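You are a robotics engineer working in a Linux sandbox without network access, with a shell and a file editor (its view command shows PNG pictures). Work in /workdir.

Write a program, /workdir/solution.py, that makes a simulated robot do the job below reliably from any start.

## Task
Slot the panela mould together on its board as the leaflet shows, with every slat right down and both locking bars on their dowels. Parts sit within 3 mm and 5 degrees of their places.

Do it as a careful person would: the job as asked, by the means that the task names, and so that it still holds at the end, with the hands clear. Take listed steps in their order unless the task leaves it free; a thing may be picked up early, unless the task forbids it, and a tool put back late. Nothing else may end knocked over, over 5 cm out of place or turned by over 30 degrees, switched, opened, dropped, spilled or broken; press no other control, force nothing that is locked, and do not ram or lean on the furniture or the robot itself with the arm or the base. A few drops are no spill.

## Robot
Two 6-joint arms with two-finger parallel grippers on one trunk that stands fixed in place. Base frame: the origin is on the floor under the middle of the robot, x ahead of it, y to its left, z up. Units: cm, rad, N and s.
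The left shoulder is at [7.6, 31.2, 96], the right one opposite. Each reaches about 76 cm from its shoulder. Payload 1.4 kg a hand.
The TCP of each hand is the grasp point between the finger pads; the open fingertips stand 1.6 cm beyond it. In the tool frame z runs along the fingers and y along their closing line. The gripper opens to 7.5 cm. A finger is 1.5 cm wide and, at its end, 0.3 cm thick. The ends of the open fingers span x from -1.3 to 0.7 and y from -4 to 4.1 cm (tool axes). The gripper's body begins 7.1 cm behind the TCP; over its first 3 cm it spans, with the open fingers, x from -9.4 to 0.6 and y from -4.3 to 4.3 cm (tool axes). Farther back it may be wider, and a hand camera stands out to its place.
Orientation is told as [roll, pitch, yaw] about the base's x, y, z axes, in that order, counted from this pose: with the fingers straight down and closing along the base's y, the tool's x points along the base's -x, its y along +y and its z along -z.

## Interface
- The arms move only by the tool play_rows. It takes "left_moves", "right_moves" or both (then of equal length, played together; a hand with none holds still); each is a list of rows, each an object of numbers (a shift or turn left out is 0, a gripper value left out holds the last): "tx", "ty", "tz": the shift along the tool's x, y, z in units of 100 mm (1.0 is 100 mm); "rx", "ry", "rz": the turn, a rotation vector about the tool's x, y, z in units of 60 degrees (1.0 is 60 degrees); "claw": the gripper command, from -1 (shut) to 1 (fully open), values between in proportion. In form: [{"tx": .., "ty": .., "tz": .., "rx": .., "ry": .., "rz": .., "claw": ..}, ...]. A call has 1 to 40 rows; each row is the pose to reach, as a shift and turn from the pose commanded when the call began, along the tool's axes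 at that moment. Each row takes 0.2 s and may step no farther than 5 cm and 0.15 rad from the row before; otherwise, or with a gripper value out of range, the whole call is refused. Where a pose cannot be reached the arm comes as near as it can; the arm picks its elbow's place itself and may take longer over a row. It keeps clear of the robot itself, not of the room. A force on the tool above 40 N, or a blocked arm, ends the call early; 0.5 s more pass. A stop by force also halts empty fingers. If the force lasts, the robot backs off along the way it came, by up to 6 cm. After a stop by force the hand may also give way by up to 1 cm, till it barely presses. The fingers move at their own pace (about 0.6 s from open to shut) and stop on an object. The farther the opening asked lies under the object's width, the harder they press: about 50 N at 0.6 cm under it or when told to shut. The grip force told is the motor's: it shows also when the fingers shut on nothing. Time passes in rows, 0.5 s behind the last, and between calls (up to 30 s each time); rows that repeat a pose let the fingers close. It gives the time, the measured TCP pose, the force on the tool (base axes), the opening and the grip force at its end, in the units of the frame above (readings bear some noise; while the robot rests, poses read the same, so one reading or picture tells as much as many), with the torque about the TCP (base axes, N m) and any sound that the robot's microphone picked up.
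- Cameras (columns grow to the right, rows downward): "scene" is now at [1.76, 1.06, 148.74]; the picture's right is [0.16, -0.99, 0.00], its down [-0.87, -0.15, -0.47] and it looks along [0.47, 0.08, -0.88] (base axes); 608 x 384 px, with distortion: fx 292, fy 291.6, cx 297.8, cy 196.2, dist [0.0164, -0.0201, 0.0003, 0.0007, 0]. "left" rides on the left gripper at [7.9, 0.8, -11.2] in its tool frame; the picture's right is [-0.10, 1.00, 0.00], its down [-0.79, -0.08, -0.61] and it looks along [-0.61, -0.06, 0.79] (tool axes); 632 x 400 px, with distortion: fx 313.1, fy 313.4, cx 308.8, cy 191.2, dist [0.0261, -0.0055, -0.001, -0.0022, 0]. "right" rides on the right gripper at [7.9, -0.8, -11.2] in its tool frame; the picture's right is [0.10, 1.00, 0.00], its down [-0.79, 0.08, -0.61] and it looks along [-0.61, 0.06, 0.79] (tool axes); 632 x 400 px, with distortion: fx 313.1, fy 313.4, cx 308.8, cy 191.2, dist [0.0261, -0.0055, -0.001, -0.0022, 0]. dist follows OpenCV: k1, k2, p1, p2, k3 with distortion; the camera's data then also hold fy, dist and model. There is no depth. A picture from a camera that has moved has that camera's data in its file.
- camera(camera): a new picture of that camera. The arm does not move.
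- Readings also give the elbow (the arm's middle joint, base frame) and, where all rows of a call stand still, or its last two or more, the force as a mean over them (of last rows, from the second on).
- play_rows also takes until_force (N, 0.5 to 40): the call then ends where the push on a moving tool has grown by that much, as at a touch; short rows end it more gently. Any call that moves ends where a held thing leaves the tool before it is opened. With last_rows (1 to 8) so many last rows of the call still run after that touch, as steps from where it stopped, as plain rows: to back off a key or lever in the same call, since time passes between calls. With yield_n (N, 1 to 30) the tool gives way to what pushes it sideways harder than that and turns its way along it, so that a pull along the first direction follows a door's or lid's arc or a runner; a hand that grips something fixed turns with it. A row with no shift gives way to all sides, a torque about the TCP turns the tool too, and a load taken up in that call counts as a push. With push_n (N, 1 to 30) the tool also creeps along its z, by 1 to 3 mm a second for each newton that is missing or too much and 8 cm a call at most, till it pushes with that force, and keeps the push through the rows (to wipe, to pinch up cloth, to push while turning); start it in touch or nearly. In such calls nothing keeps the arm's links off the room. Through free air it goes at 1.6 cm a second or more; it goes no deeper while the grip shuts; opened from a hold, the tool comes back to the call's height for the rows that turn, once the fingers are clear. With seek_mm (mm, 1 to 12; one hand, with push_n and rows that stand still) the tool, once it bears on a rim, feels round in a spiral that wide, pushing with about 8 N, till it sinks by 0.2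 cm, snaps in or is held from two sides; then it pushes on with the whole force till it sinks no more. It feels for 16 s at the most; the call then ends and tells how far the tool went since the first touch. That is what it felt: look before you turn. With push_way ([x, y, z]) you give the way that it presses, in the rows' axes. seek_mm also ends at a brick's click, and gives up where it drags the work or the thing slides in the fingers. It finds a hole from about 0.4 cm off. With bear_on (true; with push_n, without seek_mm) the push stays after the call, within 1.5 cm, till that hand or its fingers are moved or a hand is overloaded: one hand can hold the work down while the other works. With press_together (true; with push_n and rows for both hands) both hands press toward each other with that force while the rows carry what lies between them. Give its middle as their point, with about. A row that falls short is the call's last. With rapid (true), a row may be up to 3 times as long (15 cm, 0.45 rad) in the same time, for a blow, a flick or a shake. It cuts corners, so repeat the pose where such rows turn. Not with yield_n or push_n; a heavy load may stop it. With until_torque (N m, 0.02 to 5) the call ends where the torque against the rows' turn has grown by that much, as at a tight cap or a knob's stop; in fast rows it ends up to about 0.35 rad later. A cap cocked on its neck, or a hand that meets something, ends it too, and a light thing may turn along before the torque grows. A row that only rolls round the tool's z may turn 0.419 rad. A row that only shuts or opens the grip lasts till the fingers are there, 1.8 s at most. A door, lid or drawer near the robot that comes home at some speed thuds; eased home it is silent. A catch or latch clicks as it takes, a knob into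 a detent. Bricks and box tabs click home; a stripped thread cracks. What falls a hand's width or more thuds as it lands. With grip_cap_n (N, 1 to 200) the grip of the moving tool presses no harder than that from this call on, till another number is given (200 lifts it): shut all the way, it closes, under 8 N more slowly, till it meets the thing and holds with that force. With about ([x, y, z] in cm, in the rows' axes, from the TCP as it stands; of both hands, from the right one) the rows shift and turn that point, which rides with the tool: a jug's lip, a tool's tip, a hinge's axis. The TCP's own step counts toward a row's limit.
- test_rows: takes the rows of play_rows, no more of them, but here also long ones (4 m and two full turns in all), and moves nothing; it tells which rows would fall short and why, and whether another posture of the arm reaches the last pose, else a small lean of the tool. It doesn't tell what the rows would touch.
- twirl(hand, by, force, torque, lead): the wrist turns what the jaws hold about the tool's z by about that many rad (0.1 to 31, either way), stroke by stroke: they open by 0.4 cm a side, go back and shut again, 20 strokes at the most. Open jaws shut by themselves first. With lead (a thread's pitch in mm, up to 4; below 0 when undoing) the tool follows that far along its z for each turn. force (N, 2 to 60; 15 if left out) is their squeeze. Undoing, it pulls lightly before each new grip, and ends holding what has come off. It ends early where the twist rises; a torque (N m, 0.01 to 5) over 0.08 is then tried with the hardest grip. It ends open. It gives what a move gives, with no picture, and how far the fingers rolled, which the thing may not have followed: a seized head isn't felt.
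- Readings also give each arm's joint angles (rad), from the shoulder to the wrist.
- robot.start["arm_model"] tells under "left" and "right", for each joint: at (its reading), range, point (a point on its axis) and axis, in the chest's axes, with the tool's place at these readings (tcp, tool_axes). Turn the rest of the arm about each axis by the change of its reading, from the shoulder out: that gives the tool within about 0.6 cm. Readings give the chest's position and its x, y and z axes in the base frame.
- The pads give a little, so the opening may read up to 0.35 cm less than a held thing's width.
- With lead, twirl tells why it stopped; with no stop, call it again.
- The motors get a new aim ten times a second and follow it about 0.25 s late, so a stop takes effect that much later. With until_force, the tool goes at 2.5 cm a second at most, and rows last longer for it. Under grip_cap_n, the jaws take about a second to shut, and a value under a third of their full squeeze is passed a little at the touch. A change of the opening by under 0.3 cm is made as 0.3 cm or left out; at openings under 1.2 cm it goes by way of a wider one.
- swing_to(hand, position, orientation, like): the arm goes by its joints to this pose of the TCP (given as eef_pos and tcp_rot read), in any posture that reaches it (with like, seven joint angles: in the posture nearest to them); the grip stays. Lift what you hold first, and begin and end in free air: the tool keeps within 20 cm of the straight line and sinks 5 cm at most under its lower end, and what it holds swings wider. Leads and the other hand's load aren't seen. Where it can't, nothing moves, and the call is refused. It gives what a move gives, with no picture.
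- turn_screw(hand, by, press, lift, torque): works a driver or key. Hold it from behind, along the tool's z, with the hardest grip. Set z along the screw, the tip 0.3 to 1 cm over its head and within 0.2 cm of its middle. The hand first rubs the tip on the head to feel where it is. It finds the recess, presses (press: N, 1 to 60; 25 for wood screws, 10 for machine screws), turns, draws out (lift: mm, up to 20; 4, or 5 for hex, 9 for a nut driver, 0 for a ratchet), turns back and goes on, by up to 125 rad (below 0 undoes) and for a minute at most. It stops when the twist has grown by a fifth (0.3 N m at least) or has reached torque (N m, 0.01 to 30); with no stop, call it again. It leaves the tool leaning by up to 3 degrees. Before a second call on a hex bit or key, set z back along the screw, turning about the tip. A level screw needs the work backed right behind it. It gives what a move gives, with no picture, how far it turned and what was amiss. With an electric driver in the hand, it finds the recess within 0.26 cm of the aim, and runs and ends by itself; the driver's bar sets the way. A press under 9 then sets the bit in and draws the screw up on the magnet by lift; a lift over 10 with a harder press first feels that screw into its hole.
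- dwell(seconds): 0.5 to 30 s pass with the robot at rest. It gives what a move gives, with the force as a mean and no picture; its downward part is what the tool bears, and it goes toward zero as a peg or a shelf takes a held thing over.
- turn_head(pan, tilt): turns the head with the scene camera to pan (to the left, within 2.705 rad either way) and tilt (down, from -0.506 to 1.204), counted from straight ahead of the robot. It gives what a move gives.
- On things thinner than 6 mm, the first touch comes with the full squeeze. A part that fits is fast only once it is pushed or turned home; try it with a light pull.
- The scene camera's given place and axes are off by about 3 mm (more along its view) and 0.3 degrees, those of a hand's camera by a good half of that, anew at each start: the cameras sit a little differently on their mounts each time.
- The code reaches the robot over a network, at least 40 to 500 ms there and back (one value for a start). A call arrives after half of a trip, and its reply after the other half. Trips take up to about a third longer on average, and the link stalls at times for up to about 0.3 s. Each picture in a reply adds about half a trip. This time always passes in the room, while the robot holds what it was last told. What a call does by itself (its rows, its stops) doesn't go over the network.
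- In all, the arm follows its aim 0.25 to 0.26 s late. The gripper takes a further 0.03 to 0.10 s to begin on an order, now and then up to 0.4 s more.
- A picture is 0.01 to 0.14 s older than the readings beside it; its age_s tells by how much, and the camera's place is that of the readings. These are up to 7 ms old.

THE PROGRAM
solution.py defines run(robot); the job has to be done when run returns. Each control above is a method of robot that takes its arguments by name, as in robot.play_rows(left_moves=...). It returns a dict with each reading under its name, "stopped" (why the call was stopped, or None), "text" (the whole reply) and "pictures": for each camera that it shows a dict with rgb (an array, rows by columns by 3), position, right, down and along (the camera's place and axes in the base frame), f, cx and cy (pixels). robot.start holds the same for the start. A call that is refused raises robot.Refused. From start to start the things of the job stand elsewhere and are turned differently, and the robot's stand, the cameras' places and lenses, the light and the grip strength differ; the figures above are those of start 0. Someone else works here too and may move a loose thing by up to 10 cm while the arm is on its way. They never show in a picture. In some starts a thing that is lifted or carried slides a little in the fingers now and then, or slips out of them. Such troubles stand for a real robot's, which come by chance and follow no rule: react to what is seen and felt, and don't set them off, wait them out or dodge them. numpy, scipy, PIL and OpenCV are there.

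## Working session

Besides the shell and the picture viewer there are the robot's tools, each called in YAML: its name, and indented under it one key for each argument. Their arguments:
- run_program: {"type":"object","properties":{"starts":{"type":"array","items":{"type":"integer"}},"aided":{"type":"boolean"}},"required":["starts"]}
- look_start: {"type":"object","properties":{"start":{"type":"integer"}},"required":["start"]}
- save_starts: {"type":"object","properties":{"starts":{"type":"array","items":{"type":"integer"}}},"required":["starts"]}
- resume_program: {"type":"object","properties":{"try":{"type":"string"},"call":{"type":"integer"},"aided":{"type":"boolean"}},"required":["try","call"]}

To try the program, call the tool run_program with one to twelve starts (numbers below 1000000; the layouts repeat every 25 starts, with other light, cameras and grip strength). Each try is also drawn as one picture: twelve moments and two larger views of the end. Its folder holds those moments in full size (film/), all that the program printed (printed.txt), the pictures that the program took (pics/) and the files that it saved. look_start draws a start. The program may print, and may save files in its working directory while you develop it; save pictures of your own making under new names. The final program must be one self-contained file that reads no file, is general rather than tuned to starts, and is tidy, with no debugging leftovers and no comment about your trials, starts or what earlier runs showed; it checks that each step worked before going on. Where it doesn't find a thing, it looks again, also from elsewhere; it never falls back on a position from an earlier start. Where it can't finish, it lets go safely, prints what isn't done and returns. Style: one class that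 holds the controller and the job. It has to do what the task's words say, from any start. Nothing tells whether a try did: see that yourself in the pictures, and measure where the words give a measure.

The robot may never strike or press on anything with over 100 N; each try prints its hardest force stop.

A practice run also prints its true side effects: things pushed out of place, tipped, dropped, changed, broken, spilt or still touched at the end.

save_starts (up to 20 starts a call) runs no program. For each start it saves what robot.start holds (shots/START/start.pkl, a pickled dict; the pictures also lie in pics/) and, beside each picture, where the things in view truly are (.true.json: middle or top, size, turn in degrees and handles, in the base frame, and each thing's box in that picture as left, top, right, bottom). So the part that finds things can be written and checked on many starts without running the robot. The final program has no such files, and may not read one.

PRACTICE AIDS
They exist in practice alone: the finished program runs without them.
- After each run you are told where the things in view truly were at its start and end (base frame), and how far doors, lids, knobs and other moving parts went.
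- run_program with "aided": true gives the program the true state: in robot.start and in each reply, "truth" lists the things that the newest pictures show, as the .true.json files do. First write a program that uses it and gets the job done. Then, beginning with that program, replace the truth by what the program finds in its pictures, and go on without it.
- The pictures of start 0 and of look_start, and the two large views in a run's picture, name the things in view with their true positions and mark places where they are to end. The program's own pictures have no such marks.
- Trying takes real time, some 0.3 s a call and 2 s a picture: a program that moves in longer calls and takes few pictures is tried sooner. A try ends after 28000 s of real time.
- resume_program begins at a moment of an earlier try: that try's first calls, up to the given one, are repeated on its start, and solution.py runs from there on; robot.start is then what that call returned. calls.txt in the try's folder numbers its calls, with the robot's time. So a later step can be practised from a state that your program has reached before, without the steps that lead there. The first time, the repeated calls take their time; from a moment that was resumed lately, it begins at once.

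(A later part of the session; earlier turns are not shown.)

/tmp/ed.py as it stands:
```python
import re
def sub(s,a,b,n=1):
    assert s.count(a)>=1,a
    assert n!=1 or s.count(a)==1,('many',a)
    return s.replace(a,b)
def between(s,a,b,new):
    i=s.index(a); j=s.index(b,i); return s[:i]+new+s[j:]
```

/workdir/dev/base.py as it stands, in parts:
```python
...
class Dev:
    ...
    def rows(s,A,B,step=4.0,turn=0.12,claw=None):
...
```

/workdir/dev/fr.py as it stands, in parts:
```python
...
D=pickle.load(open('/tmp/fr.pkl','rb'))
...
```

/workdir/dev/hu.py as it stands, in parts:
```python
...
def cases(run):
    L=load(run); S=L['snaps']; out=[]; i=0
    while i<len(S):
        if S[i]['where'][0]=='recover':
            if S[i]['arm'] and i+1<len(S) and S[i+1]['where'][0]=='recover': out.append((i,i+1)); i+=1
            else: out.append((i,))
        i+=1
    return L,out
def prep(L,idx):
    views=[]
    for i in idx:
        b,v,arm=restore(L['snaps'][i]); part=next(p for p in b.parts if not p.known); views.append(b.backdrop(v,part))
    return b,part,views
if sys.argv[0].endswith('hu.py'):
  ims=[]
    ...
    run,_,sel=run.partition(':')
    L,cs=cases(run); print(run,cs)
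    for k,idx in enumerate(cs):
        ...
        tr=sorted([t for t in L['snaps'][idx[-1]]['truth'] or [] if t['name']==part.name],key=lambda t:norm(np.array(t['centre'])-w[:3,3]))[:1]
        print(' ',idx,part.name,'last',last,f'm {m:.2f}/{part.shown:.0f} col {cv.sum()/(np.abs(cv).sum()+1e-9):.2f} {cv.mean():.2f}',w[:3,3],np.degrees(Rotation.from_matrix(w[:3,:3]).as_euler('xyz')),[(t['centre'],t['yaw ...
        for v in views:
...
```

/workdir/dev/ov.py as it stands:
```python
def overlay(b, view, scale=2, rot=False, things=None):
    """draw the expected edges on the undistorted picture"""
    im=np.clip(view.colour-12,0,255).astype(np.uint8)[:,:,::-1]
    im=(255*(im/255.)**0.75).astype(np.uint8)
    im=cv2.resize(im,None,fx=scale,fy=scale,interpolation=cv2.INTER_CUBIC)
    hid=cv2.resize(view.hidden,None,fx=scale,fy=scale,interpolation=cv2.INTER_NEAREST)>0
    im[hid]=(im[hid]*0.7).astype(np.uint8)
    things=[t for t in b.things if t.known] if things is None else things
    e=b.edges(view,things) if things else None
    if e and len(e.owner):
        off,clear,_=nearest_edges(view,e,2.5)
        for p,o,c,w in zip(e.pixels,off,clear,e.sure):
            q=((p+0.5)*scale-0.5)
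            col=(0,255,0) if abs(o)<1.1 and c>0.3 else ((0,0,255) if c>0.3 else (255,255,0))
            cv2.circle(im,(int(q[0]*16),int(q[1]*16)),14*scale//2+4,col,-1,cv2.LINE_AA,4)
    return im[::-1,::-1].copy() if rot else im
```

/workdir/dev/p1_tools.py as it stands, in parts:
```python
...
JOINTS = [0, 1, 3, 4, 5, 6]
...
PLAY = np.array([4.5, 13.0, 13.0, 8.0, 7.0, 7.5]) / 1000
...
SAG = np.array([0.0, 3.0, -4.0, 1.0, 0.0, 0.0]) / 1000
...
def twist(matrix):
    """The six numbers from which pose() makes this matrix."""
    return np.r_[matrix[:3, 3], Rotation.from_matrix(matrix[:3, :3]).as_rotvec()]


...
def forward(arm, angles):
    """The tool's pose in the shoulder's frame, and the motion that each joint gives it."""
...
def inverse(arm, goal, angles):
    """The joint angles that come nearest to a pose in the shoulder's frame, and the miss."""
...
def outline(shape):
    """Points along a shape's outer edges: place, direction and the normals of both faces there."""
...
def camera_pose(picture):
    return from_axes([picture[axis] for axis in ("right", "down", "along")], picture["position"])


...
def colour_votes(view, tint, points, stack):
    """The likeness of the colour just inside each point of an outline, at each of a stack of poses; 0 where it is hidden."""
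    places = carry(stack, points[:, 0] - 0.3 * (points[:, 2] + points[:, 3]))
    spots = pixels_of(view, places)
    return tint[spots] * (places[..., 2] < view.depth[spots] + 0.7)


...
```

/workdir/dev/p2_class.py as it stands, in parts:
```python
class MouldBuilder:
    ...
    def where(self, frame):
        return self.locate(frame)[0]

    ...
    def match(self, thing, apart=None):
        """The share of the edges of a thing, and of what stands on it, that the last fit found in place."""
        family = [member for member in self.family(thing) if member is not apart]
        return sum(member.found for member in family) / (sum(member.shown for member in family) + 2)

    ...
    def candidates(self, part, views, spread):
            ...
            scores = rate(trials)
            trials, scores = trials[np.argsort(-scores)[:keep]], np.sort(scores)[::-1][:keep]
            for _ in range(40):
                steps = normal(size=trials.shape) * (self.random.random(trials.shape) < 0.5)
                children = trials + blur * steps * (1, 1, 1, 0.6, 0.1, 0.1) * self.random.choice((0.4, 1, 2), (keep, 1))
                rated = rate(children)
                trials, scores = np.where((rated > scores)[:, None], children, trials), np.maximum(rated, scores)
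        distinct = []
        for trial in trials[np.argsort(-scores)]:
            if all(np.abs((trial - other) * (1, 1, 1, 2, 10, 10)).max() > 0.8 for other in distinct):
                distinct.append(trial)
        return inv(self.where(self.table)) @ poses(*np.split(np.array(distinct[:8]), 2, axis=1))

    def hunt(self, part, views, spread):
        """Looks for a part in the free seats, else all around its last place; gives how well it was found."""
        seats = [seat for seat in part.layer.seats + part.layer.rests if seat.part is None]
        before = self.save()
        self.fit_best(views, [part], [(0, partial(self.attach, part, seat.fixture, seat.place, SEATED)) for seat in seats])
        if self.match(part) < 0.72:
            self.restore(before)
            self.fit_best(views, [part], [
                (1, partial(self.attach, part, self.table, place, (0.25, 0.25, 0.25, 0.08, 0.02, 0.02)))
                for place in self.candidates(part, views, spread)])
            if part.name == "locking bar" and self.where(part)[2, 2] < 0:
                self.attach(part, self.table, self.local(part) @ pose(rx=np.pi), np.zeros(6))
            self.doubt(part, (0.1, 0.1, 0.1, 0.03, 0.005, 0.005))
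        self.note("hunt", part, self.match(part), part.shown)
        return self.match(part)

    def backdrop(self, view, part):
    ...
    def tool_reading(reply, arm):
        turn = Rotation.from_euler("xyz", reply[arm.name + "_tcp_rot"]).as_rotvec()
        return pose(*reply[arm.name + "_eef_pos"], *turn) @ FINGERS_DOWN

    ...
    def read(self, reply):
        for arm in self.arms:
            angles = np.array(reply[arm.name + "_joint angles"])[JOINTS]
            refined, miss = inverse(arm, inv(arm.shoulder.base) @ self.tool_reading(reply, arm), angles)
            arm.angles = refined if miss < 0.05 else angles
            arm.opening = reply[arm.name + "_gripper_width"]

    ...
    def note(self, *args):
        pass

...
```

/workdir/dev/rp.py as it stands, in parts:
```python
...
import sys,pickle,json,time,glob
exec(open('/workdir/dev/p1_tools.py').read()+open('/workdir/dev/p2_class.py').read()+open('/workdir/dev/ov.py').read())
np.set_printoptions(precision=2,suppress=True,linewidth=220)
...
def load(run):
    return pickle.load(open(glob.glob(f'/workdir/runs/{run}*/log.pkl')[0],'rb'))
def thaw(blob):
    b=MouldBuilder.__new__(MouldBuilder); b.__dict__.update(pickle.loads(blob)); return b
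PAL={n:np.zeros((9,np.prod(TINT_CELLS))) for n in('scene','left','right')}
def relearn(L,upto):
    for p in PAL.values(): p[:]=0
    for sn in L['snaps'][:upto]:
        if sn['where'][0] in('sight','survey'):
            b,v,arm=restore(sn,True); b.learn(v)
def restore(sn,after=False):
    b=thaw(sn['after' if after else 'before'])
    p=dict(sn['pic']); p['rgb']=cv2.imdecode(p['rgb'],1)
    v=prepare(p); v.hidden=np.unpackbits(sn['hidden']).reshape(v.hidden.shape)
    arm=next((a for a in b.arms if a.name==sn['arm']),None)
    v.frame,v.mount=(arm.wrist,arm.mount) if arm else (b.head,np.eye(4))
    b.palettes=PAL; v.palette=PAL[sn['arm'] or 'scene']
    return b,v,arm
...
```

View /workdir/pics/o.png

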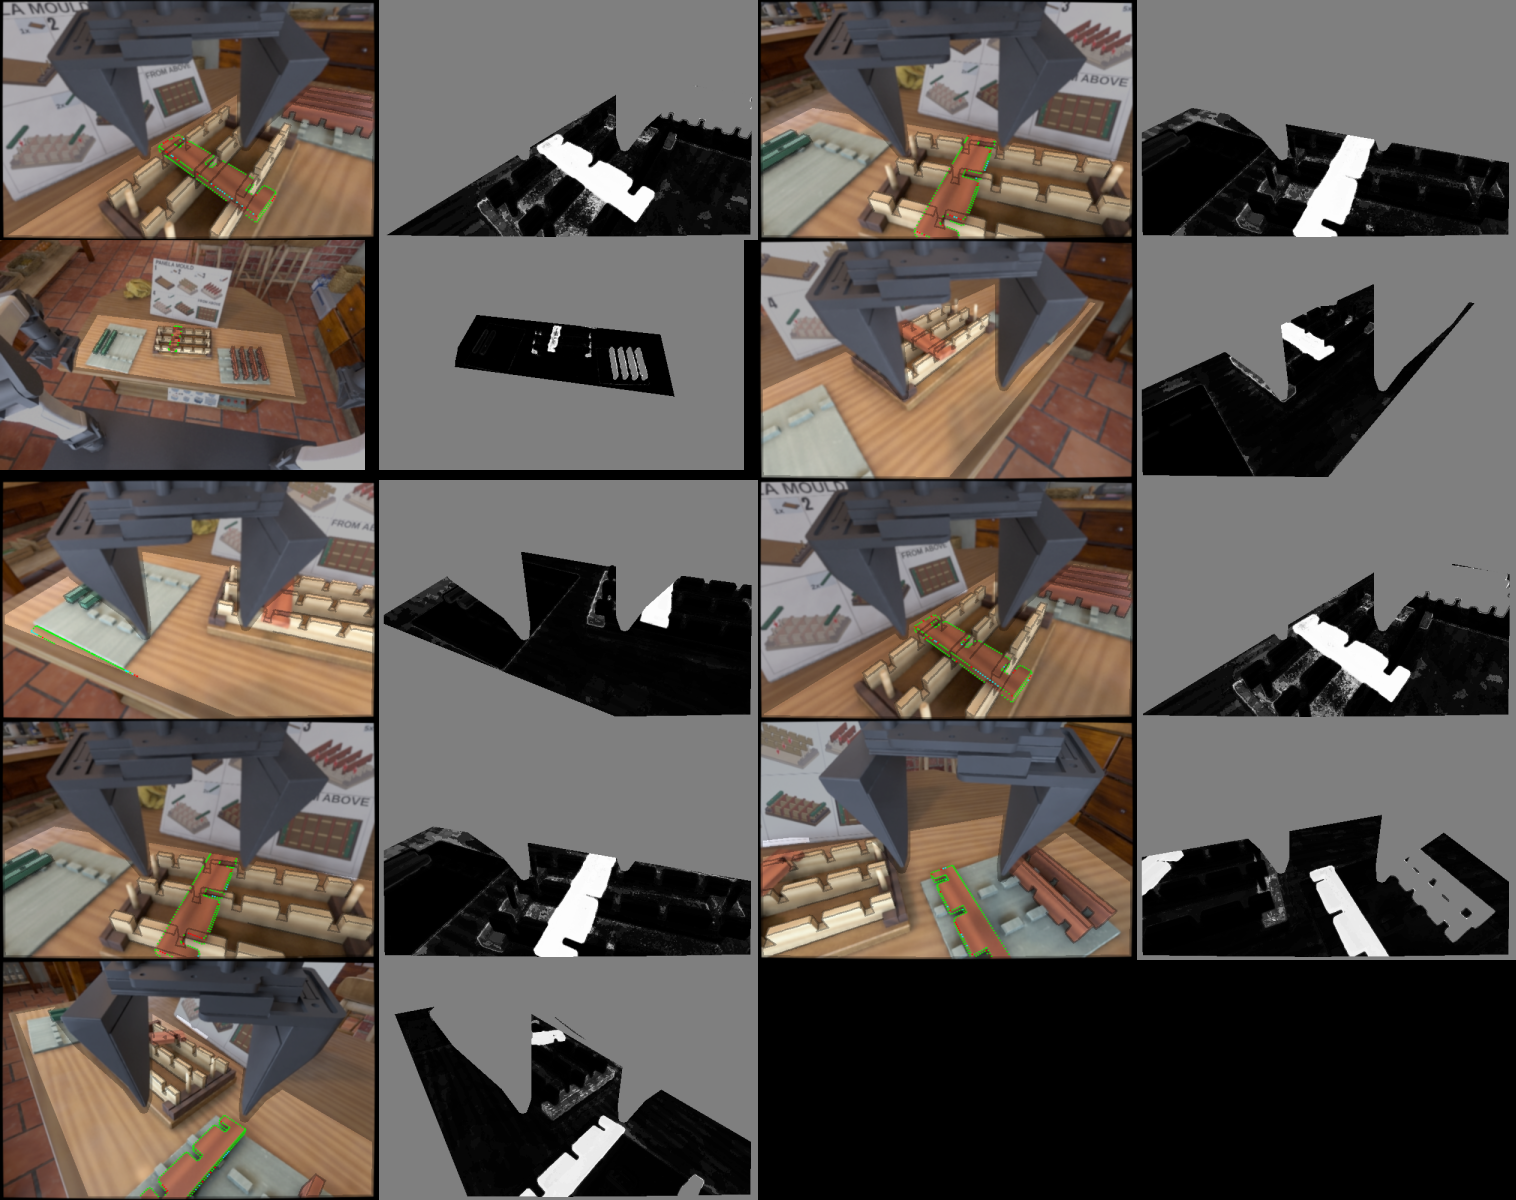

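```bash
cd /workdir/dev; cat > /tmp/e3.py <<'EOF'
exec(open('/tmp/ed.py').read())
c=open('/workdir/dev/p2_class.py').read()
c=sub(c,"        for trial in trials[np.argsort(-scores)]:\n","        for trial in trials[np.argsort(-scores)][:max(1, (scores > 0.7 * scores.max()).sum())]:\n")
c=sub(c,"    def hunt(self, part",'''    def evidence(self, part, views):
        """How well both the edges and the colours of some pictures bear out a part's place, from 0 to 1."""
        points, place = outline(part.shape), self.where(part)
        votes = np.concatenate([colour_votes(view, view.likeness, points, inv(view.mount) @ place) for view in views])
        return min(self.match(part), 0.6 + 0.4 * votes.sum() / (np.abs(votes).sum() + 10))

    def hunt(self, part''')
c=sub(c,"        if self.match(part) < 0.72:\n","        if self.evidence(part, views) < 0.72:\n")
c=sub(c,"""        self.note("hunt", part, self.match(part), part.shown)
        return self.match(part)
""","""        self.note("hunt", part, self.match(part), self.evidence(part, views), part.shown)
        return self.evidence(part, views)
""")
open('/workdir/dev/p2_class.py','w').write(c)
EOF
python3 /tmp/e3.py; grep -l "hunt" /workdir/runs/00[789]*/printed.txt; python3 - <<'EOF'
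exec(open('/workdir/dev/rp.py').read())
for r in ['007_start2','007_start1','007_start3','007_start4','008_start1','008_start2','008_start5','008_start7']:
    L=load(r); print(r,[(i,s['where'][:2]) for i,s in enumerate(L['snaps']) if 'recover' in s['where'][:2]], set(s['where'][0] for s in L['snaps']))
EOF
```

```text
/workdir/runs/007_start1/printed.txt
/workdir/runs/007_start2/printed.txt
/workdir/runs/007_start3/printed.txt
/workdir/runs/007_start4/printed.txt
/workdir/runs/008_start1/printed.txt
/workdir/runs/009_start11/printed.txt
/workdir/runs/009_start12/printed.txt
007_start2 [(17, ['recover', 'advance']), (18, ['recover', 'advance']), (22, ['recover', 'advance']), (23, ['recover', 'advance']), (86, ['recover', 'advance']), (87, ['recover', 'advance']), (91, ['recover', 'advance']), (92, ['recover', 'advance']), (96, ['recover', 'advance']), (97, ['recover', 'advance']), (101, ['recover', 'advance']), (102, ['recover', 'advance']), (106, ['recover', 'advance']), (107, ['recover', 'advance']), (111, ['recover', 'advance']), (112, ['recover', 'advance']), (116, ['recover', 'advance']), (117, ['recover', 'advance']), (121, ['recover', 'advance']), (122, ['recover', 'advance']), (126, ['recover', 'advance']), (127, ['recover', 'advance']), (131, ['recover', 'advance']), (132, ['recover', 'advance']), (136, ['recover', 'advance']), (137, ['recover', 'advance']), (141, ['recover', 'advance']), (142, ['recover', 'advance']), (146, ['recover', 'advance']), (147, ['recover', 'advance']), (151, ['recover', 'advance']), (152, ['recover', 'advance']), (156, ['recover', 'advance']), (157, ['recover', 'advance']), (161, ['recover', 'advance']), (162, ['recover', 'advance']), (166, ['recover', 'advance']), (167, ['recover', 'advance']), (171, ['recover', 'advance']), (172, ['recover',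 'advance']), (176, ['recover', 'advance']), (177, ['recover', 'advance']), (181, ['recover', 'advance']), (182, ['recover', 'advance']), (186, ['recover', 'advance']), (187, ['recover', 'advance']), (191, ['recover', 'advance']), (192, ['recover', 'advance']), (196, ['recover', 'advance']), (197, ['recover', 'advance']), (201, ['recover', 'advance']), (202, ['recover', 'advance']), (206, ['recover', 'advance']), (207, ['recover', 'advance']), (211, ['recover', 'advance']), (212, ['recover', 'advance']), (216, ['recover', 'advance']), (217, ['recover', 'advance'])] {'look', 'recover', 'survey', 'place'}
007_start1 [(92, ['recover', 'advance']), (93, ['recover', 'advance']), (94, ['survey', 'recover']), (95, ['recover', 'advance']), (96, ['recover', 'advance']), (97, ['recover', 'advance']), (134, ['recover', 'advance']), (135, ['recover', 'advance']), (136, ['survey', 'recover']), (137, ['recover', 'advance']), (138, ['recover', 'advance']), (139, ['recover', 'advance']), (140, ['survey', 'recover']), (141, ['recover', 'advance']), (142, ['recover', 'advance']), (143, ['recover', 'advance']), (147, ['recover', 'advance']), (148, ['recover', 'advance']), (151, ['recover', 'advance']), (152, ['recover', 'advance']), (156, ['recover', 'advance']), (157, ['recover', 'advance']), (161, ['recover', 'advance']), (162, ['recover', 'advance']), (163, ['survey', 'recover']), (164, ['recover', 'advance']), (165, ['recover', 'advance']), (166, ['recover', 'advance'])] {'look', 'recover', 'survey', 'place'}
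007_start3 [(58, ['recover', 'advance']), (59, ['recover', 'advance'])] {'recover', 'survey', 'look', 'inspect', 'place'}
007_start4 [(106, ['recover', 'advance']), (107, ['recover', 'advance']), (108, ['survey', 'recover']), (109, ['recover', 'advance']), (110, ['recover', 'advance']), (111, ['recover', 'advance']), (112, ['survey', 'recover']), (113, ['recover', 'advance']), (114, ['recover', 'advance']), (115, ['recover', 'advance'])] {'recover', 'survey', 'look', 'inspect', 'place'}
008_start1 [(47, ['recover', 'round_up']), (48, ['recover', 'round_up']), (83, ['recover', 'round_up']), (84, ['recover', 'round_up'])] {'sight', 'recover', 'survey'}
008_start2 [] {'sight', 'survey'}
008_start5 [] {'sight', 'survey'}
008_start7 [] {'sight', 'survey'}
```

```bash
cd /workdir/dev; sed -i "s/if sn\['where'\]\[0\] in('sight','survey'):/if sn['where'][0] in('sight','survey','look'):/" rp.py; python3 - <<'EOF'
exec(open('/tmp/ed.py').read())
h=open('/workdir/dev/hu.py').read()
h=sub(h,"        b,v,arm=restore(L['snaps'][i]); part","        b,v,arm=restore(L['snaps'][i])\n        for t in b.things: t.absences=0\n        part")
h=sub(h,"L,cs=cases(run); print(run,cs)","L,cs=cases(run); print(run)")
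h=sub(h,"col {cv.sum()","ev {m:.2f} mt {b.match(part):.2f} col {cv.sum()")
open('/workdir/dev/hu.py','w').write(h)
EOF
python3 hu.py 007_start2:0,1,2 008_start1 009_start12 007_start3
```

```text
007_start2Traceback (most recent call last):
  File "/workdir/dev/hu.py", line 24, in <module>
    relearn(L,idx[0]); t0=time.time(); b,part,views=prep(L,idx); t1=time.time()
                                                    ~~~~^^^^^^^
  File "/workdir/dev/hu.py", line 15, in prep
    part=next(p for p in b.parts if not p.known); views.append(b.backdrop(v,part))
                         ^^^^^^^
AttributeError: 'MouldBuilder' object has no attribute 'parts'. Did you mean: 'arms'?
```

```bash
cd /workdir/dev; python3 - <<'EOF'
exec(open('/tmp/ed.py').read())
r=open('/workdir/dev/rp.py').read()
r=sub(r,"b.__dict__.update(pickle.loads(blob)); return b","b.__dict__.update(pickle.loads(blob)); b.parts=[p for l in b.layers for p in l.parts]; return b")
open('/workdir/dev/rp.py','w').write(r)
EOF
python3 hu.py 007_start2:0,1,2 008_start1 009_start12 007_start3
```

```text
007_start2
  (17, 18) long slat last [53.02 29.79 82.9 ] m 0.88/165 ev 0.88 mt 0.88 col 0.98 0.49 [52.48 31.2  76.85] [-90.42  -0.29   4.9 ] [([52.7, 31.2, 76.8], 5.0, 90)] 2.1s 5.3s
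  (22, 23) long slat last [52.47 31.21 76.85] m 0.97/170 ev 0.97 mt 0.97 col 1.00 0.58 [53.05 28.6  76.85] [-89.74  -0.01   5.07] [([53.2, 28.7, 76.8], 5.0, 90)] 2.1s 5.3s
  (86, 87) locking bar last [52.36 41.16 76.78] m 0.93/92 ev 0.93 mt 0.93 col 1.00 0.78 [52.34 41.12 76.67] [-0.42 -0.16  5.22] [([52.5, 41.2, 76.8], 5.0, 0)] 2.1s 0.2s
008_start1
  (47, 48) cross slat last [ 50.06 -19.64  81.1 ] m 0.86/99 ev 0.86 mt 0.86 col 1.00 0.84 [ 49.68 -19.74  77.1 ] [ 0.32 -0.01 -1.15] [([49.9, -20.1, 77.3], -1.0, 0)] 1.9s 0.5s
  (83, 84) cross slat last [ 49.51 -33.26  83.32] m 0.91/97 ev 0.91 mt 0.91 col 1.00 0.79 [ 48.91 -33.37  77.34] [ 0.12  0.07 -0.75] [([49.3, -33.7, 77.3], -1.0, 0)] 2.1s 0.6s
009_start12
  (70, 71) cross slat last [55.6   2.95 78.32] m 0.85/73 ev 0.85 mt 0.85 col 0.96 0.60 [55.58  2.95 78.3 ] [-0.25 -0.1   3.25] [([55.5, 2.4, 78.3], 3.0, 0)] 2.0s 0.3s
  (75, 76) cross slat last [55.68  2.67 84.82] m 0.89/72 ev 0.89 mt 0.89 col 0.94 0.59 [55.56  2.85 78.3 ] [-0.56 -0.08  3.28] [([55.5, 2.2, 78.3], 3.0, 0)] 2.0s 0.3s
007_start3
  (58, 59) cross slat last [ 53.27 -30.07  82.11] m 0.92/98 ev 0.92 mt 0.92 col 0.99 0.77 [ 52.97 -30.13  77.09] [ 0.14 -0.11  9.32] [([52.6, -30.2, 77.3], 9.0, 0)] 1.6s 0.6s
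```

View /workdir/pics/o.png

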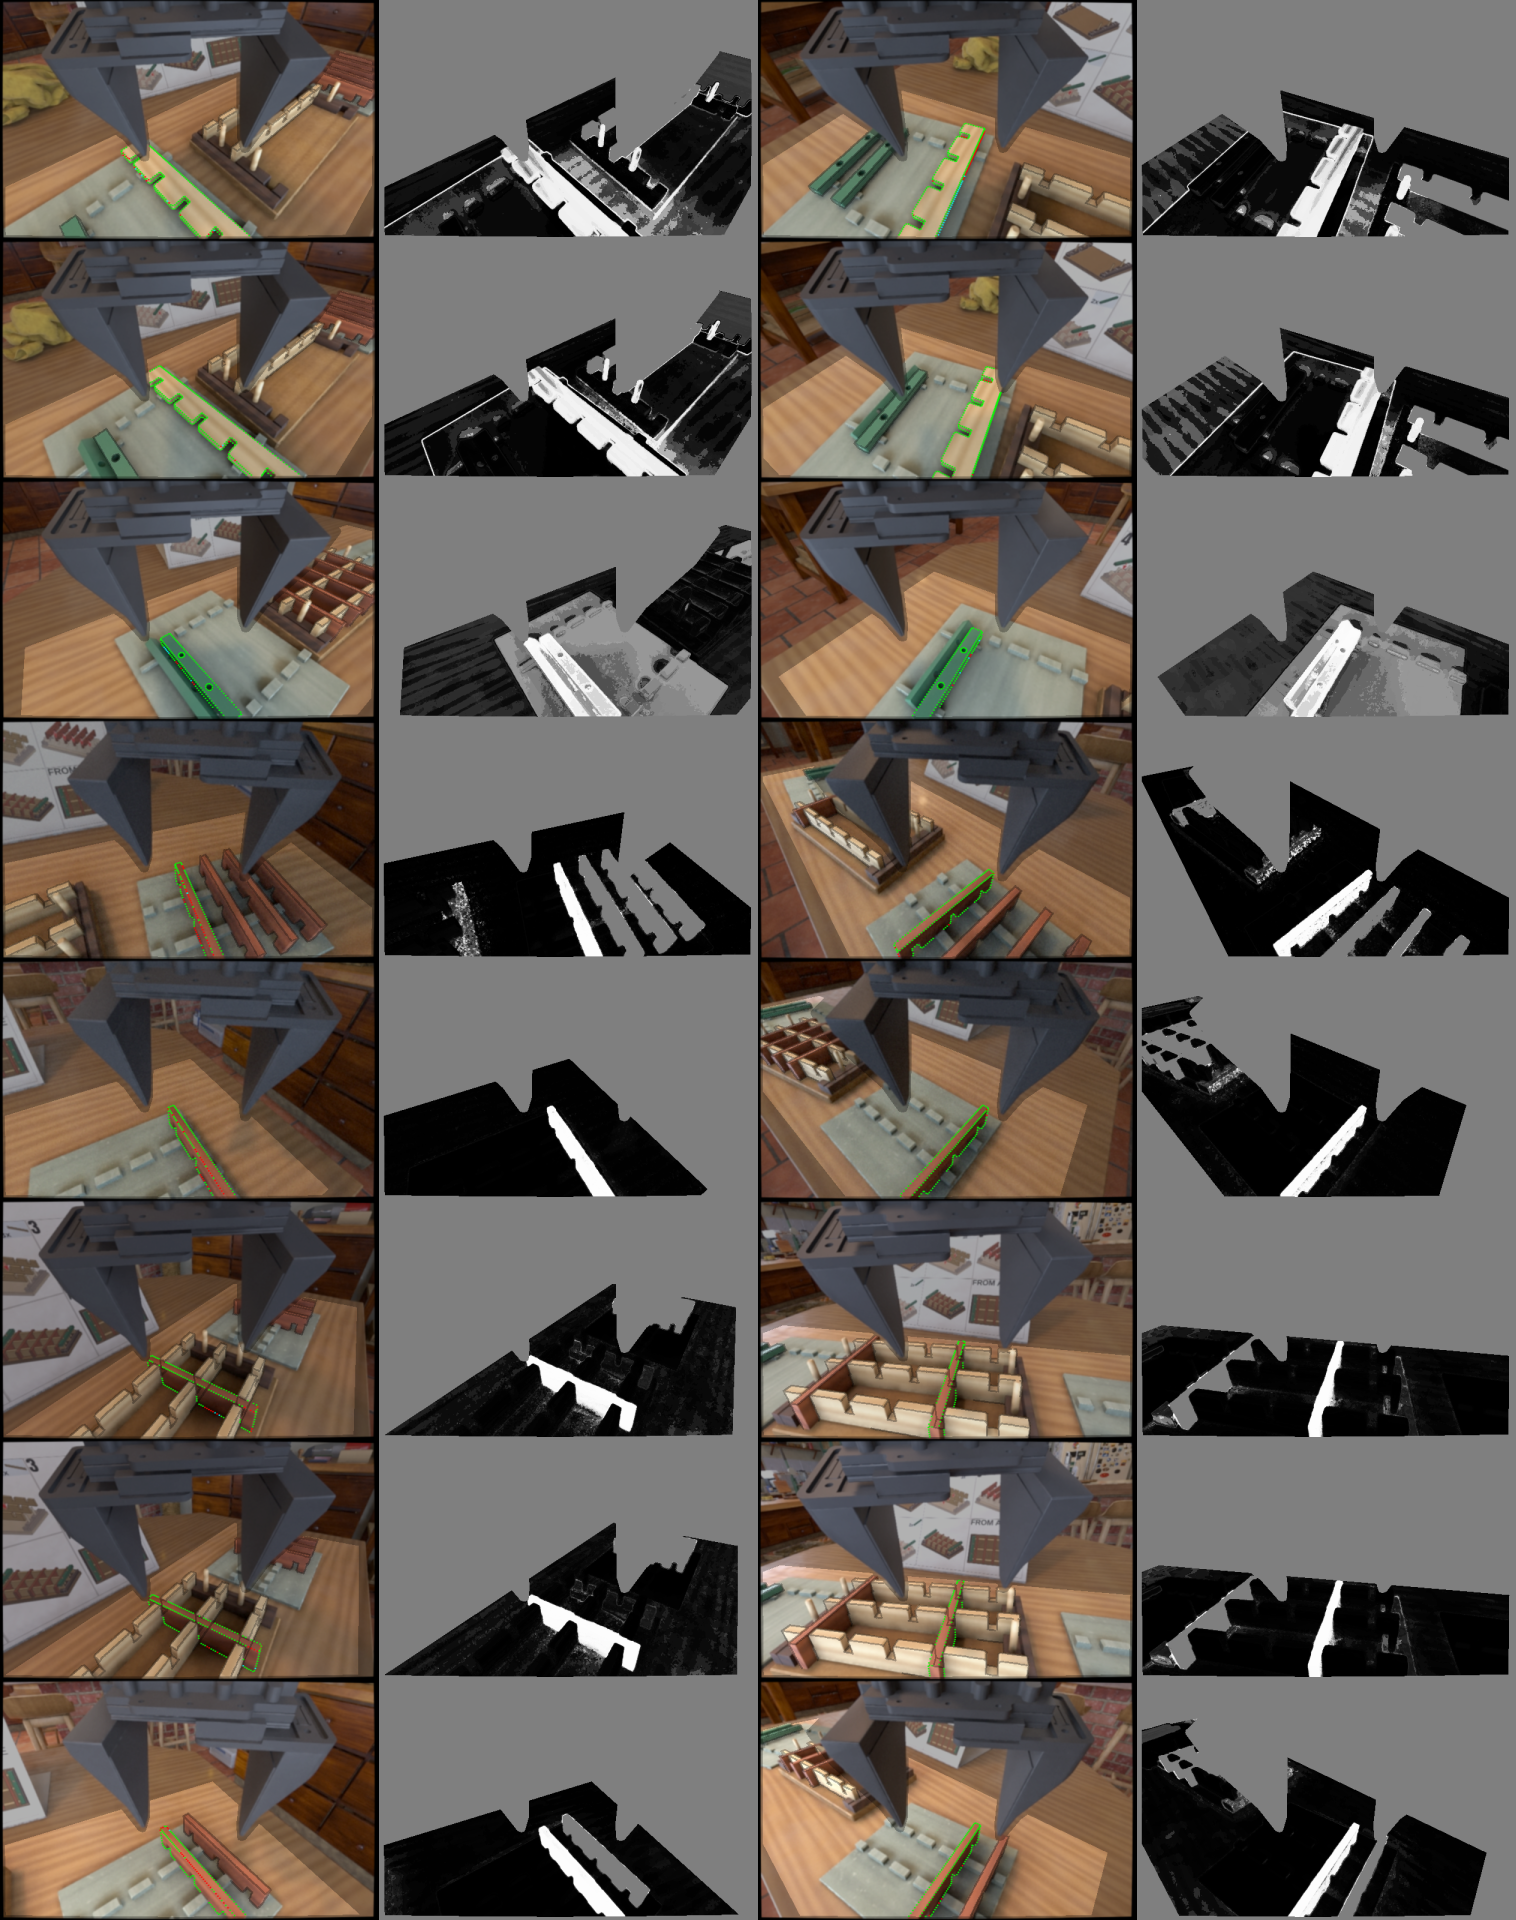

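```bash
cd /workdir/dev; cat > /tmp/cr.py <<'EOF'
exec(open('/workdir/dev/rp.py').read())
out=[]
for r in ['008_start2','009_start8','009_start12','009_start14']:
    L=load(r)
    for sn in L['snaps']:
        if not sn['arm']: continue
        b=thaw(sn['before']); a=next(x for x in b.arms if x.name==sn['arm'])
        T=inv(a.shoulder.base)@camera_pose(sn['pic'])@inv(a.mount)
        q,miss=inverse(a,T,a.angles); d=inv(forward(a,a.angles)[0])@T
        out.append(np.r_[(q-a.angles)*1000,norm(d[:3,3])*10,miss,a.watching,(a.aim-a.angles)*1000])
out=np.array(out)
for w in (0,1):
    o=out[out[:,8]==w]; print(w,len(o),'rms',np.sqrt((o[:,:8]**2).mean(0)),'p90',np.percentile(np.abs(o[:,:8]),90,axis=0),'max',np.abs(o[:,:8]).max(0))
print(out[40:70])
print([k for k in L['calls'][20][3]],[ (c[1],list(c[3])) for c in L['calls'] if c[1]=='camera'][3], list(L['snaps'][5]['pic']))
EOF
python3 /tmp/cr.py
```

```text
0 302 rms [0.95 2.44 5.13 3.01 1.12 1.13 0.87 0.  ] p90 [1.23 3.57 7.39 4.41 1.8  1.85 1.36 0.  ] max [ 4.1  16.41 31.52 15.46  3.79  4.18  2.88  0.  ]
1 204 rms [ 2.22 10.05 18.9  10.9   1.72  3.3   1.55  0.06] p90 [ 3.69 16.37 29.39 15.06  2.99  5.28  2.08  0.  ] max [ 4.97 33.9  64.33 45.11  4.26 11.3   4.55  0.32]
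[[  0.98  -0.72   3.49  -4.11  -1.5   -1.04   0.83   0.     0.    -2.12 -14.23  -2.38  -5.79   5.17 -10.27]
 [ -0.86  -7.16   9.21  -3.52  -0.3   -0.21   1.38   0.     1.     5.88 -19.23  18.3  -16.72  10.6   11.17]
 [  0.56   1.62  -0.33  -0.24  -0.75   1.16   0.77   0.     0.    -4.95  20.74  22.82 -30.12  -3.08   5.26]
 [ -1.26  -7.38  10.4   -4.29  -0.12  -0.67   1.45   0.     1.     5.41 -18.08  16.56 -15.89  10.51  10.65]
 [  0.26  -2.03   5.41  -3.34  -0.23   0.73   0.78   0.     0.     0.47 -15.13 -15.08   8.56   1.8    1.37]
 [ -1.27  -6.95   9.78  -3.88  -0.02  -1.01   1.4    0.     1.     5.02 -17.36  15.46 -15.32  10.43  10.22]
 [  1.06  -2.59   7.78  -3.97  -1.04   1.27   1.27   0.     0.     3.73  14.53  -5.39  -2.6    6.82   6.53]
 [  0.41  -0.88   5.84  -3.46  -0.63  -0.23   1.38   0.     0.     0.07  16.67  12.04 -17.69  -5.31  -1.12]
 [  0.95   0.07   3.42  -2.66   0.84   0.69   1.08   0.     0.     0.33  11.83   4.04 -17.77  12.04   8.62]
 [ -0.71  -9.38  15.17  -7.32   0.5    0.15   1.47   0.     1.     3.41  16.32 -18.95  10.36  -6.8   -8.03]
 [  0.61   1.     3.85  -3.97  -0.72  -0.35   1.41   0.     0.    -0.86  12.89   7.51  -8.55   3.51  -7.62]
 [ -0.01  -8.83  14.62  -6.82   1.73  -0.48   1.4    0.     1.     3.54  16.27 -17.96  10.91  -5.28  -8.54]
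 [  0.96   1.97   2.15  -2.63   1.11   0.69   1.3    0.     0.    -0.63  34.29   4.63 -15.27   7.7    5.53]
 [ -1.1   -9.92  17.12  -8.25  -0.48  -0.69   1.62   0.     1.     2.35  14.16 -13.17   8.73  -7.07  -8.26]
 [  0.76  -0.36   4.9   -3.75  -0.19   1.03   1.4    0.     0.    -0.81 -12.32 -14.7    9.29   0.56   1.14]
 [ -1.18 -11.83  20.91 -11.53  -0.16   0.96   1.71   0.     1.     1.99  11.96  -8.83   5.61  -6.49  -6.44]
 [ -0.31  -0.6   -0.93   1.81  -0.55   0.37   0.41   0.     0.    -5.32 -16.21   9.69  -6.47   5.42   9.94]
 [ -0.02   0.11  -1.11   1.86  -0.08   0.53   0.15   0.     0.    -5.01   9.13  10.89  -8.01  -7.24   3.75]
 [ -0.17  -0.21   1.81  -1.29  -1.37   0.53   0.44   0.     0.     3.41  10.46   8.72  -9.77   8.71  -5.58]
 [ -1.99   3.1   -2.6    2.97   2.49  -5.9    1.61   0.     1.     2.19  10.52  -3.43  -1.14  -8.94  -8.44]
 [ -0.06   1.09  -1.02   0.37  -0.57  -0.25   0.31   0.     0.     3.21  19.12  -1.49   0.13   5.36  -2.75]
 [ -3.34   1.58   0.55   1.31   1.09  -4.44   1.96   0.     1.     0.66   8.62   0.79  -2.99 -10.18  -6.63]
 [ -0.37   0.08   0.01   0.39  -0.22   1.37   0.16   0.     0.     2.02  19.96  21.48 -26.09  -6.72  -5.04]
 [ -3.74   2.42  -1.82   2.99   0.42  -5.32   1.92   0.     1.    -0.27   8.36   1.62  -2.47 -10.42  -7.13]
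 [ -0.02   1.19  -2.14   1.35  -0.31  -0.21   0.09   0.     0.     1.1  -19.53  -8.68   3.63  -0.09  -2.04]
 [ -3.98   1.79  -0.43   2.17   0.2   -6.17   2.02   0.     1.    -0.68   7.21   3.95  -3.4  -10.46  -7.62]
 [  0.45  -1.02   4.19  -2.7   -0.42   0.39   0.72   0.     0.     3.99  13.41   1.66  -5.42  10.27   7.37]
 [  0.57  -0.55   1.52  -0.93  -0.64   1.07   0.47   0.     0.     3.14  11.55  17.19 -11.37   7.68   7.48]
 [  0.58   0.16   1.09  -0.54   0.53   1.07   0.46   0.     0.    -4.25 -11.24  10.06 -16.02  -5.38  -8.77]
 [ -1.06 -13.95  24.56 -11.68  -0.31  -0.77   1.43   0.     1.     4.41  25.07 -34.24  19.72 -10.31 -12.4 ]]
['stopped', 'text', 't', 'left_eef_pos', 'left_tcp_rot', 'left_ft_force', 'left_torque', 'left_gripper_width', 'left_finger_force', 'left_joint angles', 'left_elbow', 'right_eef_pos', 'right_tcp_rot', 'right_ft_force', 'right_torque', 'right_gripper_width', 'right_finger_force', 'right_joint angles', 'right_elbow', "left joints allow a turn about the tool's z of", 'chest position', 'chest axes', 'head pan, tilt', 'truth'] ('camera', ['stopped', 'text', 'taken', 'truth']) ['position', 'right', 'down', 'along', 'f', 'cx', 'cy', 'fy', 'dist', 'model', 'age_s', 'rgb']
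```

```bash
cd /workdir/dev; cat > /tmp/cr.py <<'EOF'
exec(open('/workdir/dev/rp.py').read())
out=[]
for r in ['008_start2','009_start8','009_start12','009_start14']:
    L=load(r); b=thaw(L['end']); C=[c for c in L['calls'] if c[1]!='camera']
    for c0,c1,c2 in zip(C,C[1:],C[2:]):
        for a in b.arms:
            k=a.name+'_moves'
            if k in c0[2] and k not in c1[2] and k not in c2[2] and c1[1]=='play_rows' and c2[1]=='play_rows':
                T=[b.tool_reading(c[3],a) for c in (c0,c1,c2)]; q=[np.array(c[3][a.name+'_joint angles'])[JOINTS] for c in (c0,c1,c2)]
                out.append(np.r_[len(c0[2][k]),c1[3]['t']-c0[3]['t'],(T[1]-T[0])[:3,3]*10,(q[1]-q[0])*1000,(T[2]-T[1])[:3,3]*10,(q[2]-q[1])*1000])
out=np.array(out); np.set_printoptions(precision=1); print(out[:30]); print(np.sqrt((out**2).mean(0)))
# picture pose vs reading in world frame
L=load('008_start2'); rows=[]
for sn in L['snaps']:
    if sn['arm']=='left':
        b=thaw(sn['before']); a=b.arms[0]; T=a.shoulder.base@forward(a,a.angles)[0]; P=camera_pose(sn['pic'])
        rows.append(np.r_[a.watching,np.degrees(np.arctan2(-T[1,0],-T[0,0])),(P-T@a.mount)[:3,3]*10,twist(P@inv(T@a.mount))[3:]*1000])
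print(np.array(rows)[::2])
EOF
python3 /tmp/cr.py
```

```text
[[ 25.    2.2   1.7   0.6   2.1   0.    9.  -23.    7.    0.    0.    0.    0.   -0.1   0.    0.    0.    0.    0.    0. ]
 [  6.    2.6  -2.3  -0.7  -1.8   0.    0.    7.    5.    0.    0.    0.    0.1   0.1   2.    0.    0.    0.    0.    0. ]
 [  9.    3.1  -0.2   0.1  -0.1   2.    0.    1.    0.    0.    0.   -0.1   0.    0.    0.   -2.    0.    0.    0.    0. ]
 [ 20.    3.1   0.1  -0.1   0.1   0.    0.   -1.    0.    0.    0.    0.1  -0.2   0.    0.    0.    0.    0.    0.    0. ]
 [ 25.    3.    0.1   0.1   0.3   0.    0.   -2.    0.    0.    0.    0.    0.1   0.1   1.    0.    0.    0.    0.    0. ]
 [ 10.   12.2   1.1   0.1   1.9  -2.   -4.   -3.    0.    0.    0.    0.2  -0.1   0.2   0.    0.    0.    0.    0.    0. ]
 [ 24.    3.7   0.2   0.2   0.1   0.    1.   -1.    0.    0.    0.    0.    0.1   0.    0.    0.    0.    0.    0.    0. ]
 [ 23.    2.6   0.3  -0.5   0.2   0.    2.   -4.    2.   -1.   -1.    0.1   0.    0.    0.    0.    0.    0.    0.    0. ]
 [ 29.    6.2   0.2  -0.4   0.1  -2.    0.    0.    0.    0.    0.    0.1  -0.1   0.1   0.    0.   -2.    0.    0.    0. ]
 [ 23.    2.7   0.    0.2   0.1   0.    0.    0.    0.    0.    0.    0.    0.1   0.    0.    0.    0.    0.    0.    0. ]
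 [ 10.    9.1   0.7  -0.1   1.    1.    0.   -4.    0.    0.    0.    0.1  -0.1   0.3   0.    0.    0.    0.    0.    0. ]
 [ 21.    5.2   0.2   0.3   0.2   0.    2.   -2.    0.    0.    0.    0.1   0.    0.    0.    0.    0.    0.    0.    0. ]
 [ 21.    2.6   0.2  -0.1   0.1   0.    0.    0.    0.    0.    0.    0.    0.    0.    2.    0.   -1.    0.    0.    0. ]
 [  3.    2.8  -0.2  -0.3   0.1   0.    0.    0.    0.    0.    0.    0.    0.    0.    0.    0.    0.    0.    0.    0. ]
 [  3.    2.8   0.5   0.1  -0.6   0.    4.   -3.    0.    2.    2.    0.    0.    0.    0.    0.    0.    0.    0.    0. ]
 [ 10.    8.    0.1   1.    1.3   2.   -4.   -1.    0.    2.    0.    0.1   0.1   0.2   0.    0.    0.    0.    0.    0. ]
 [ 21.    2.7   0.1   0.1   0.1   0.    0.    0.    0.    0.    0.    0.    0.1   0.    0.    0.    0.    0.    0.    0. ]
 [ 12.    3.1   0.    0.2   0.1   0.    0.    0.    0.    0.    0.    0.    0.1   0.1   0.    2.   -2.    0.    0.    0. ]
 [ 25.    2.6   1.4   0.2   2.    0.    0.   -7.   -2.    0.    0.    0.1   0.1   0.    0.    0.    0.    0.    0.    0. ]
 [ 11.    2.7  -0.6  -0.1  -0.7   0.    0.    1.    1.    0.    0.   -0.1   0.    0.    0.    0.    2.    0.    0.    0. ]
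 [  7.    2.8  -0.1   0.1  -0.1   2.    0.    0.    0.    0.    0.   -0.1   0.    0.    0.    0.    0.    0.    0.    0. ]
 [ 26.    5.8   0.1   0.3   0.2  -2.    0.   -2.    0.    0.    0.    0.1   0.1   0.1   0.    0.    0.    0.    0.    0. ]
 [ 21.    2.5   0.2  -0.2   0.1   0.    1.    0.    0.    0.    0.    0.   -0.1   0.    0.    0.    0.    0.    0.    0. ]
 [  4.    2.6  -0.1  -0.1  -0.3   0.    0.    2.    0.    0.    0.   -0.2   0.   -0.5   2.    0.    2.   -1.    0.    0. ]
 [  3.    3.1  -0.2  -0.3   0.    1.    0.    0.    0.    0.    0.    0.    0.    0.    0.    0.    0.    0.    0.    0. ]
 [  3.    2.8   0.2  -0.4   0.3   1.    0.    0.    0.    0.    0.    0.   -0.1   0.    0.    2.    0.    0.    0.    0. ]
 [  3.    3.1   2.8  -1.7  -0.1   2.   13.  -17.    4.    0.    0.    0.   -0.1   0.1   0.    0.   -2.    0.    0.    0. ]
 [ 10.    8.1   0.3   0.3   1.    0.    0.   -1.    0.    0.    0.    0.1   0.1   0.1   0.   -2.    0.    0.    2.    0. ]
 [ 22.    3.1   0.1   0.2   0.    0.    0.   -1.    0.   -2.    0.    0.1   0.    0.    2.    0.    0.    0.    0.    0. ]
 [ 13.    3.1   0.    0.2   0.    0.    0.    0.    0.    0.    0.    0.    0.1   0.    0.    0.    0.    0.    0.    0. ]]
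[18.6  5.3  0.6  0.4  0.9  1.1  2.5  4.2  2.5  0.6  0.6  0.1  0.1  0.2  0.6  1.   0.9  0.8  0.3  0.6]
[[  0.    5.1  -0.5  -0.1  -0.4  -1.2  -0.2  -0.2]
 [  0.   97.2   1.8  -0.4  -0.7  -0.2  -2.   -0.6]
 [  0.    2.4  -0.7  -0.1  -1.    0.6   1.7   0. ]
 [  0.    3.3  -0.2   0.1  -1.    0.   -0.2  -1.7]
 [  0.    2.8  -0.7  -0.1  -0.4  -0.5   1.4  -1.7]
 [  0.    3.1  -0.8  -0.2  -0.7  -0.4   0.8   0.4]
 [  0.   96.8   1.5  -0.5  -0.4   0.9  -1.6   0.2]
 [  0.    2.6  -0.2  -0.   -0.7  -1.1  -0.5   0.1]
 [  0.    2.7  -0.1  -0.1  -0.3  -0.4   0.5   0.5]
 [  0.    2.7  -0.3  -0.   -0.5  -0.5   0.4   0.6]
 [  0.  -81.9   0.3   1.6  -0.4   2.1   1.3  -0.7]
 [  0.    3.5  -0.2  -0.   -0.5  -0.6   1.3  -0. ]
 [  0.    3.8  -0.2  -0.3  -0.5  -0.4   1.3   0.3]
 [  0.   -1.1  -0.9  -0.1  -0.7  -0.5   1.5  -0.7]
 [  0.    3.8  -0.7  -0.1  -0.7   0.4   0.6   0.1]
 [  0.    3.8  -0.7  -0.1  -0.9   0.7   1.2   0.3]
 [  1.  -80.1   0.6   1.2  -0.5   3.    0.2  -2.8]
 [  1.  -80.4   0.3   1.8  -0.5   0.9   0.8  -0.8]
 [  0.    2.8  -0.3  -0.1  -0.5  -0.2   0.6  -0.2]
 [  0.    2.9  -0.2  -0.2  -0.3   0.4   0.5   0.6]
 [  0.    2.7  -0.4  -0.1  -0.3  -0.2   0.1   0.3]
 [  0.    2.7  -0.4   0.2  -0.6  -0.   -0.9  -0.5]
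 [  1.  -80.1  -0.1   2.2  -1.    0.8   0.5  -0.8]
 [  1.  -80.2   0.3   1.9  -0.5   2.1   1.   -0.4]
 [  1.  -79.8   0.1   2.   -0.7   0.5   0.8  -0.7]
 [  1.  -79.8  -0.    2.3  -0.6   0.6  -0.1  -0.7]
 [  1.  -80.2   0.6   1.7  -1.5   1.8   2.4   1.2]
 [  1.  -80.2   0.2   1.6  -0.5   2.    0.7  -0.1]
 [  0.    7.4  -0.7  -0.   -0.4  -0.9   1.5  -1.2]
 [  0.    3.1  -0.7   0.3  -0.6  -0.8  -0.   -1.3]
 [  0.    3.7  -0.8   0.2  -1.    0.3   0.3  -1.1]
 [  0.    7.8  -0.4   0.1  -0.1  -1.3   0.6  -0.8]
 [  0.    3.   -0.1   0.2  -0.2  -0.    1.7   0. ]
 [  0.    2.5  -0.3   0.2  -0.2  -0.2   0.5   2.3]
 [  0.    2.7  -0.3   0.   -0.6   0.7   0.    1.3]]
```

```bash
cd /workdir/dev; cat > /tmp/fj.py <<'EOF'
exec(open('/workdir/dev/fr.py').read())
from scipy.optimize import least_squares
X=np.vstack([d[d[:,2]==1] for d in D.values()]); print(X.shape)
a0,a1,q0,q1=X[:,3:9]*1e3,X[:,9:15]*1e3,X[:,15:21]*1e3,X[:,21:27]*1e3
dq=q1-q0; L1=a1-q0; L0=a0-q0; da=a1-a0
dz=lambda x,p: np.sign(x)*np.maximum(np.abs(x)-p,0)
np.set_printoptions(precision=2,suppress=True)
for j in range(6):
    used=np.abs(da[:,j])>0.7
    # implicit step asked
    way=np.sign(L1[:,j]-SAG[j]*1e3); lead=np.clip(way*(L0[:,j]-SAG[j]*1e3),0.8*PLAY[j]*1e3,2*PLAY[j]*1e3); step=L1[:,j]-SAG[j]*1e3-way*lead
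    r=least_squares(lambda p:(p[0]*dz(L1[:,j]-p[2],p[1])-dq[:,j])[used],[1,5,0],loss='soft_l1')
    e=r.fun
    # model 2: with memory of the previous lead
    def m2(p): return p[0]*dz(L1[:,j]-p[2]-p[3]*(L0[:,j]-p[2]),p[1])
    r2=least_squares(lambda p:(m2(p)-dq[:,j])[used],[1,5,0,0],loss='soft_l1')
    rev=used&(np.sign(L0[:,j]-SAG[j]*1e3)!=way); same=used&~rev
    print(j,used.sum(),'now rms',np.sqrt(((dq[:,j]-step)[used]**2).mean()).round(2),'bias same/rev',np.median((way*(dq[:,j]-step))[same]).round(1),np.median((way*(dq[:,j]-step))[rev]).round(1),'| fit',r.x,np.sqrt((e**2).mean()).round(2),'| m2',r2.x,np.sqrt((r2.fun**2).mean()).round(2),'unused rms',np.sqrt((dq[~used,j]**2).mean()).round(2))
# linear cross-coupling
for j in range(6):
    F=np.c_[da,np.tanh(L1/8),np.tanh(L0/8),np.ones(len(X))]; w=np.linalg.lstsq(F,dq[:,j],rcond=None)[0]; print(j,w,np.std(dq[:,j]-F@w).round(2),np.std(dq[:,j]).round(2))
EOF
python3 /tmp/fj.py
```

```text
(2399, 28)
0 149 now rms 3.22 bias same/rev 1.9 4.0 | fit [0.64 1.32 0.88] 1.54 | m2 [ 0.59 -0.34  0.71  0.44] 1.26 unused rms 1.11
1 1649 now rms 6.27 bias same/rev 0.8 -3.5 | fit [ 0.96 18.45 -4.87] 3.98 | m2 [ 0.83 18.86 -5.52 -0.13] 3.89 unused rms 3.47
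2 279 now rms 17.92 bias same/rev 16.9 3.6 | fit [0.61 8.81 5.1 ] 9.14 | m2 [ 1.24 15.39  0.28  0.44] 7.65 unused rms 5.45
3 1359 now rms 8.19 bias same/rev 0.7 0.2 | fit [ 0.52 -0.22 -0.77] 6.42 | m2 [0.72 4.7  2.3  0.3 ] 6.16 unused rms 5.64
4 934 now rms 3.74 bias same/rev -0.7 0.2 | fit [0.39 0.35 0.05] 3.06 | m2 [ 0.61  4.67 -0.45  0.37] 2.7 unused rms 2.0
5 1140 now rms 3.31 bias same/rev 1.3 1.1 | fit [0.74 3.5  0.42] 2.41 | m2 [0.79 4.34 0.36 0.18] 2.33 unused rms 2.06
0 [ 0.95 -0.01  0.01  0.   -0.    0.01 -3.88  0.11 -0.24 -0.08 -0.33 -0.06  5.01 -0.05  0.27  0.11  0.3   0.13 -0.06] 1.02 1.37
1 [ 0.12  0.58 -0.01 -0.1   0.02 -0.08 -0.92 -6.28 -0.07  0.85 -0.01  1.03  0.73  9.35  0.49 -0.06  0.03 -0.72  1.61] 4.0 7.25
2 [ 0.46  0.11  0.75  0.21 -0.02 -0.05 -7.12 -0.82 -5.65 -1.14  0.23  0.79  8.08  1.16 10.01  1.11 -0.71 -0.63  0.88] 5.22 6.7
3 [-0.68 -0.15 -0.1   0.48  0.06  0.02  8.56  1.27  3.44 -0.55 -0.58 -0.56 -8.61 -1.97 -5.74  4.76  1.06  0.27  0.02] 5.63 8.57
4 [ 0.37 -0.01  0.01 -0.01  0.74  0.04 -3.41  0.1  -0.31  0.1  -4.38 -0.33  3.85  0.08  0.16  0.17  5.98  0.54 -0.01] 2.11 3.84
5 [ 0.28 -0.03 -0.   -0.01  0.03  0.93 -2.59  0.46  0.02  0.02 -0.34 -5.59  2.42 -0.3   0.09  0.1   0.69  7.76 -0.1 ] 2.02 4.57
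```

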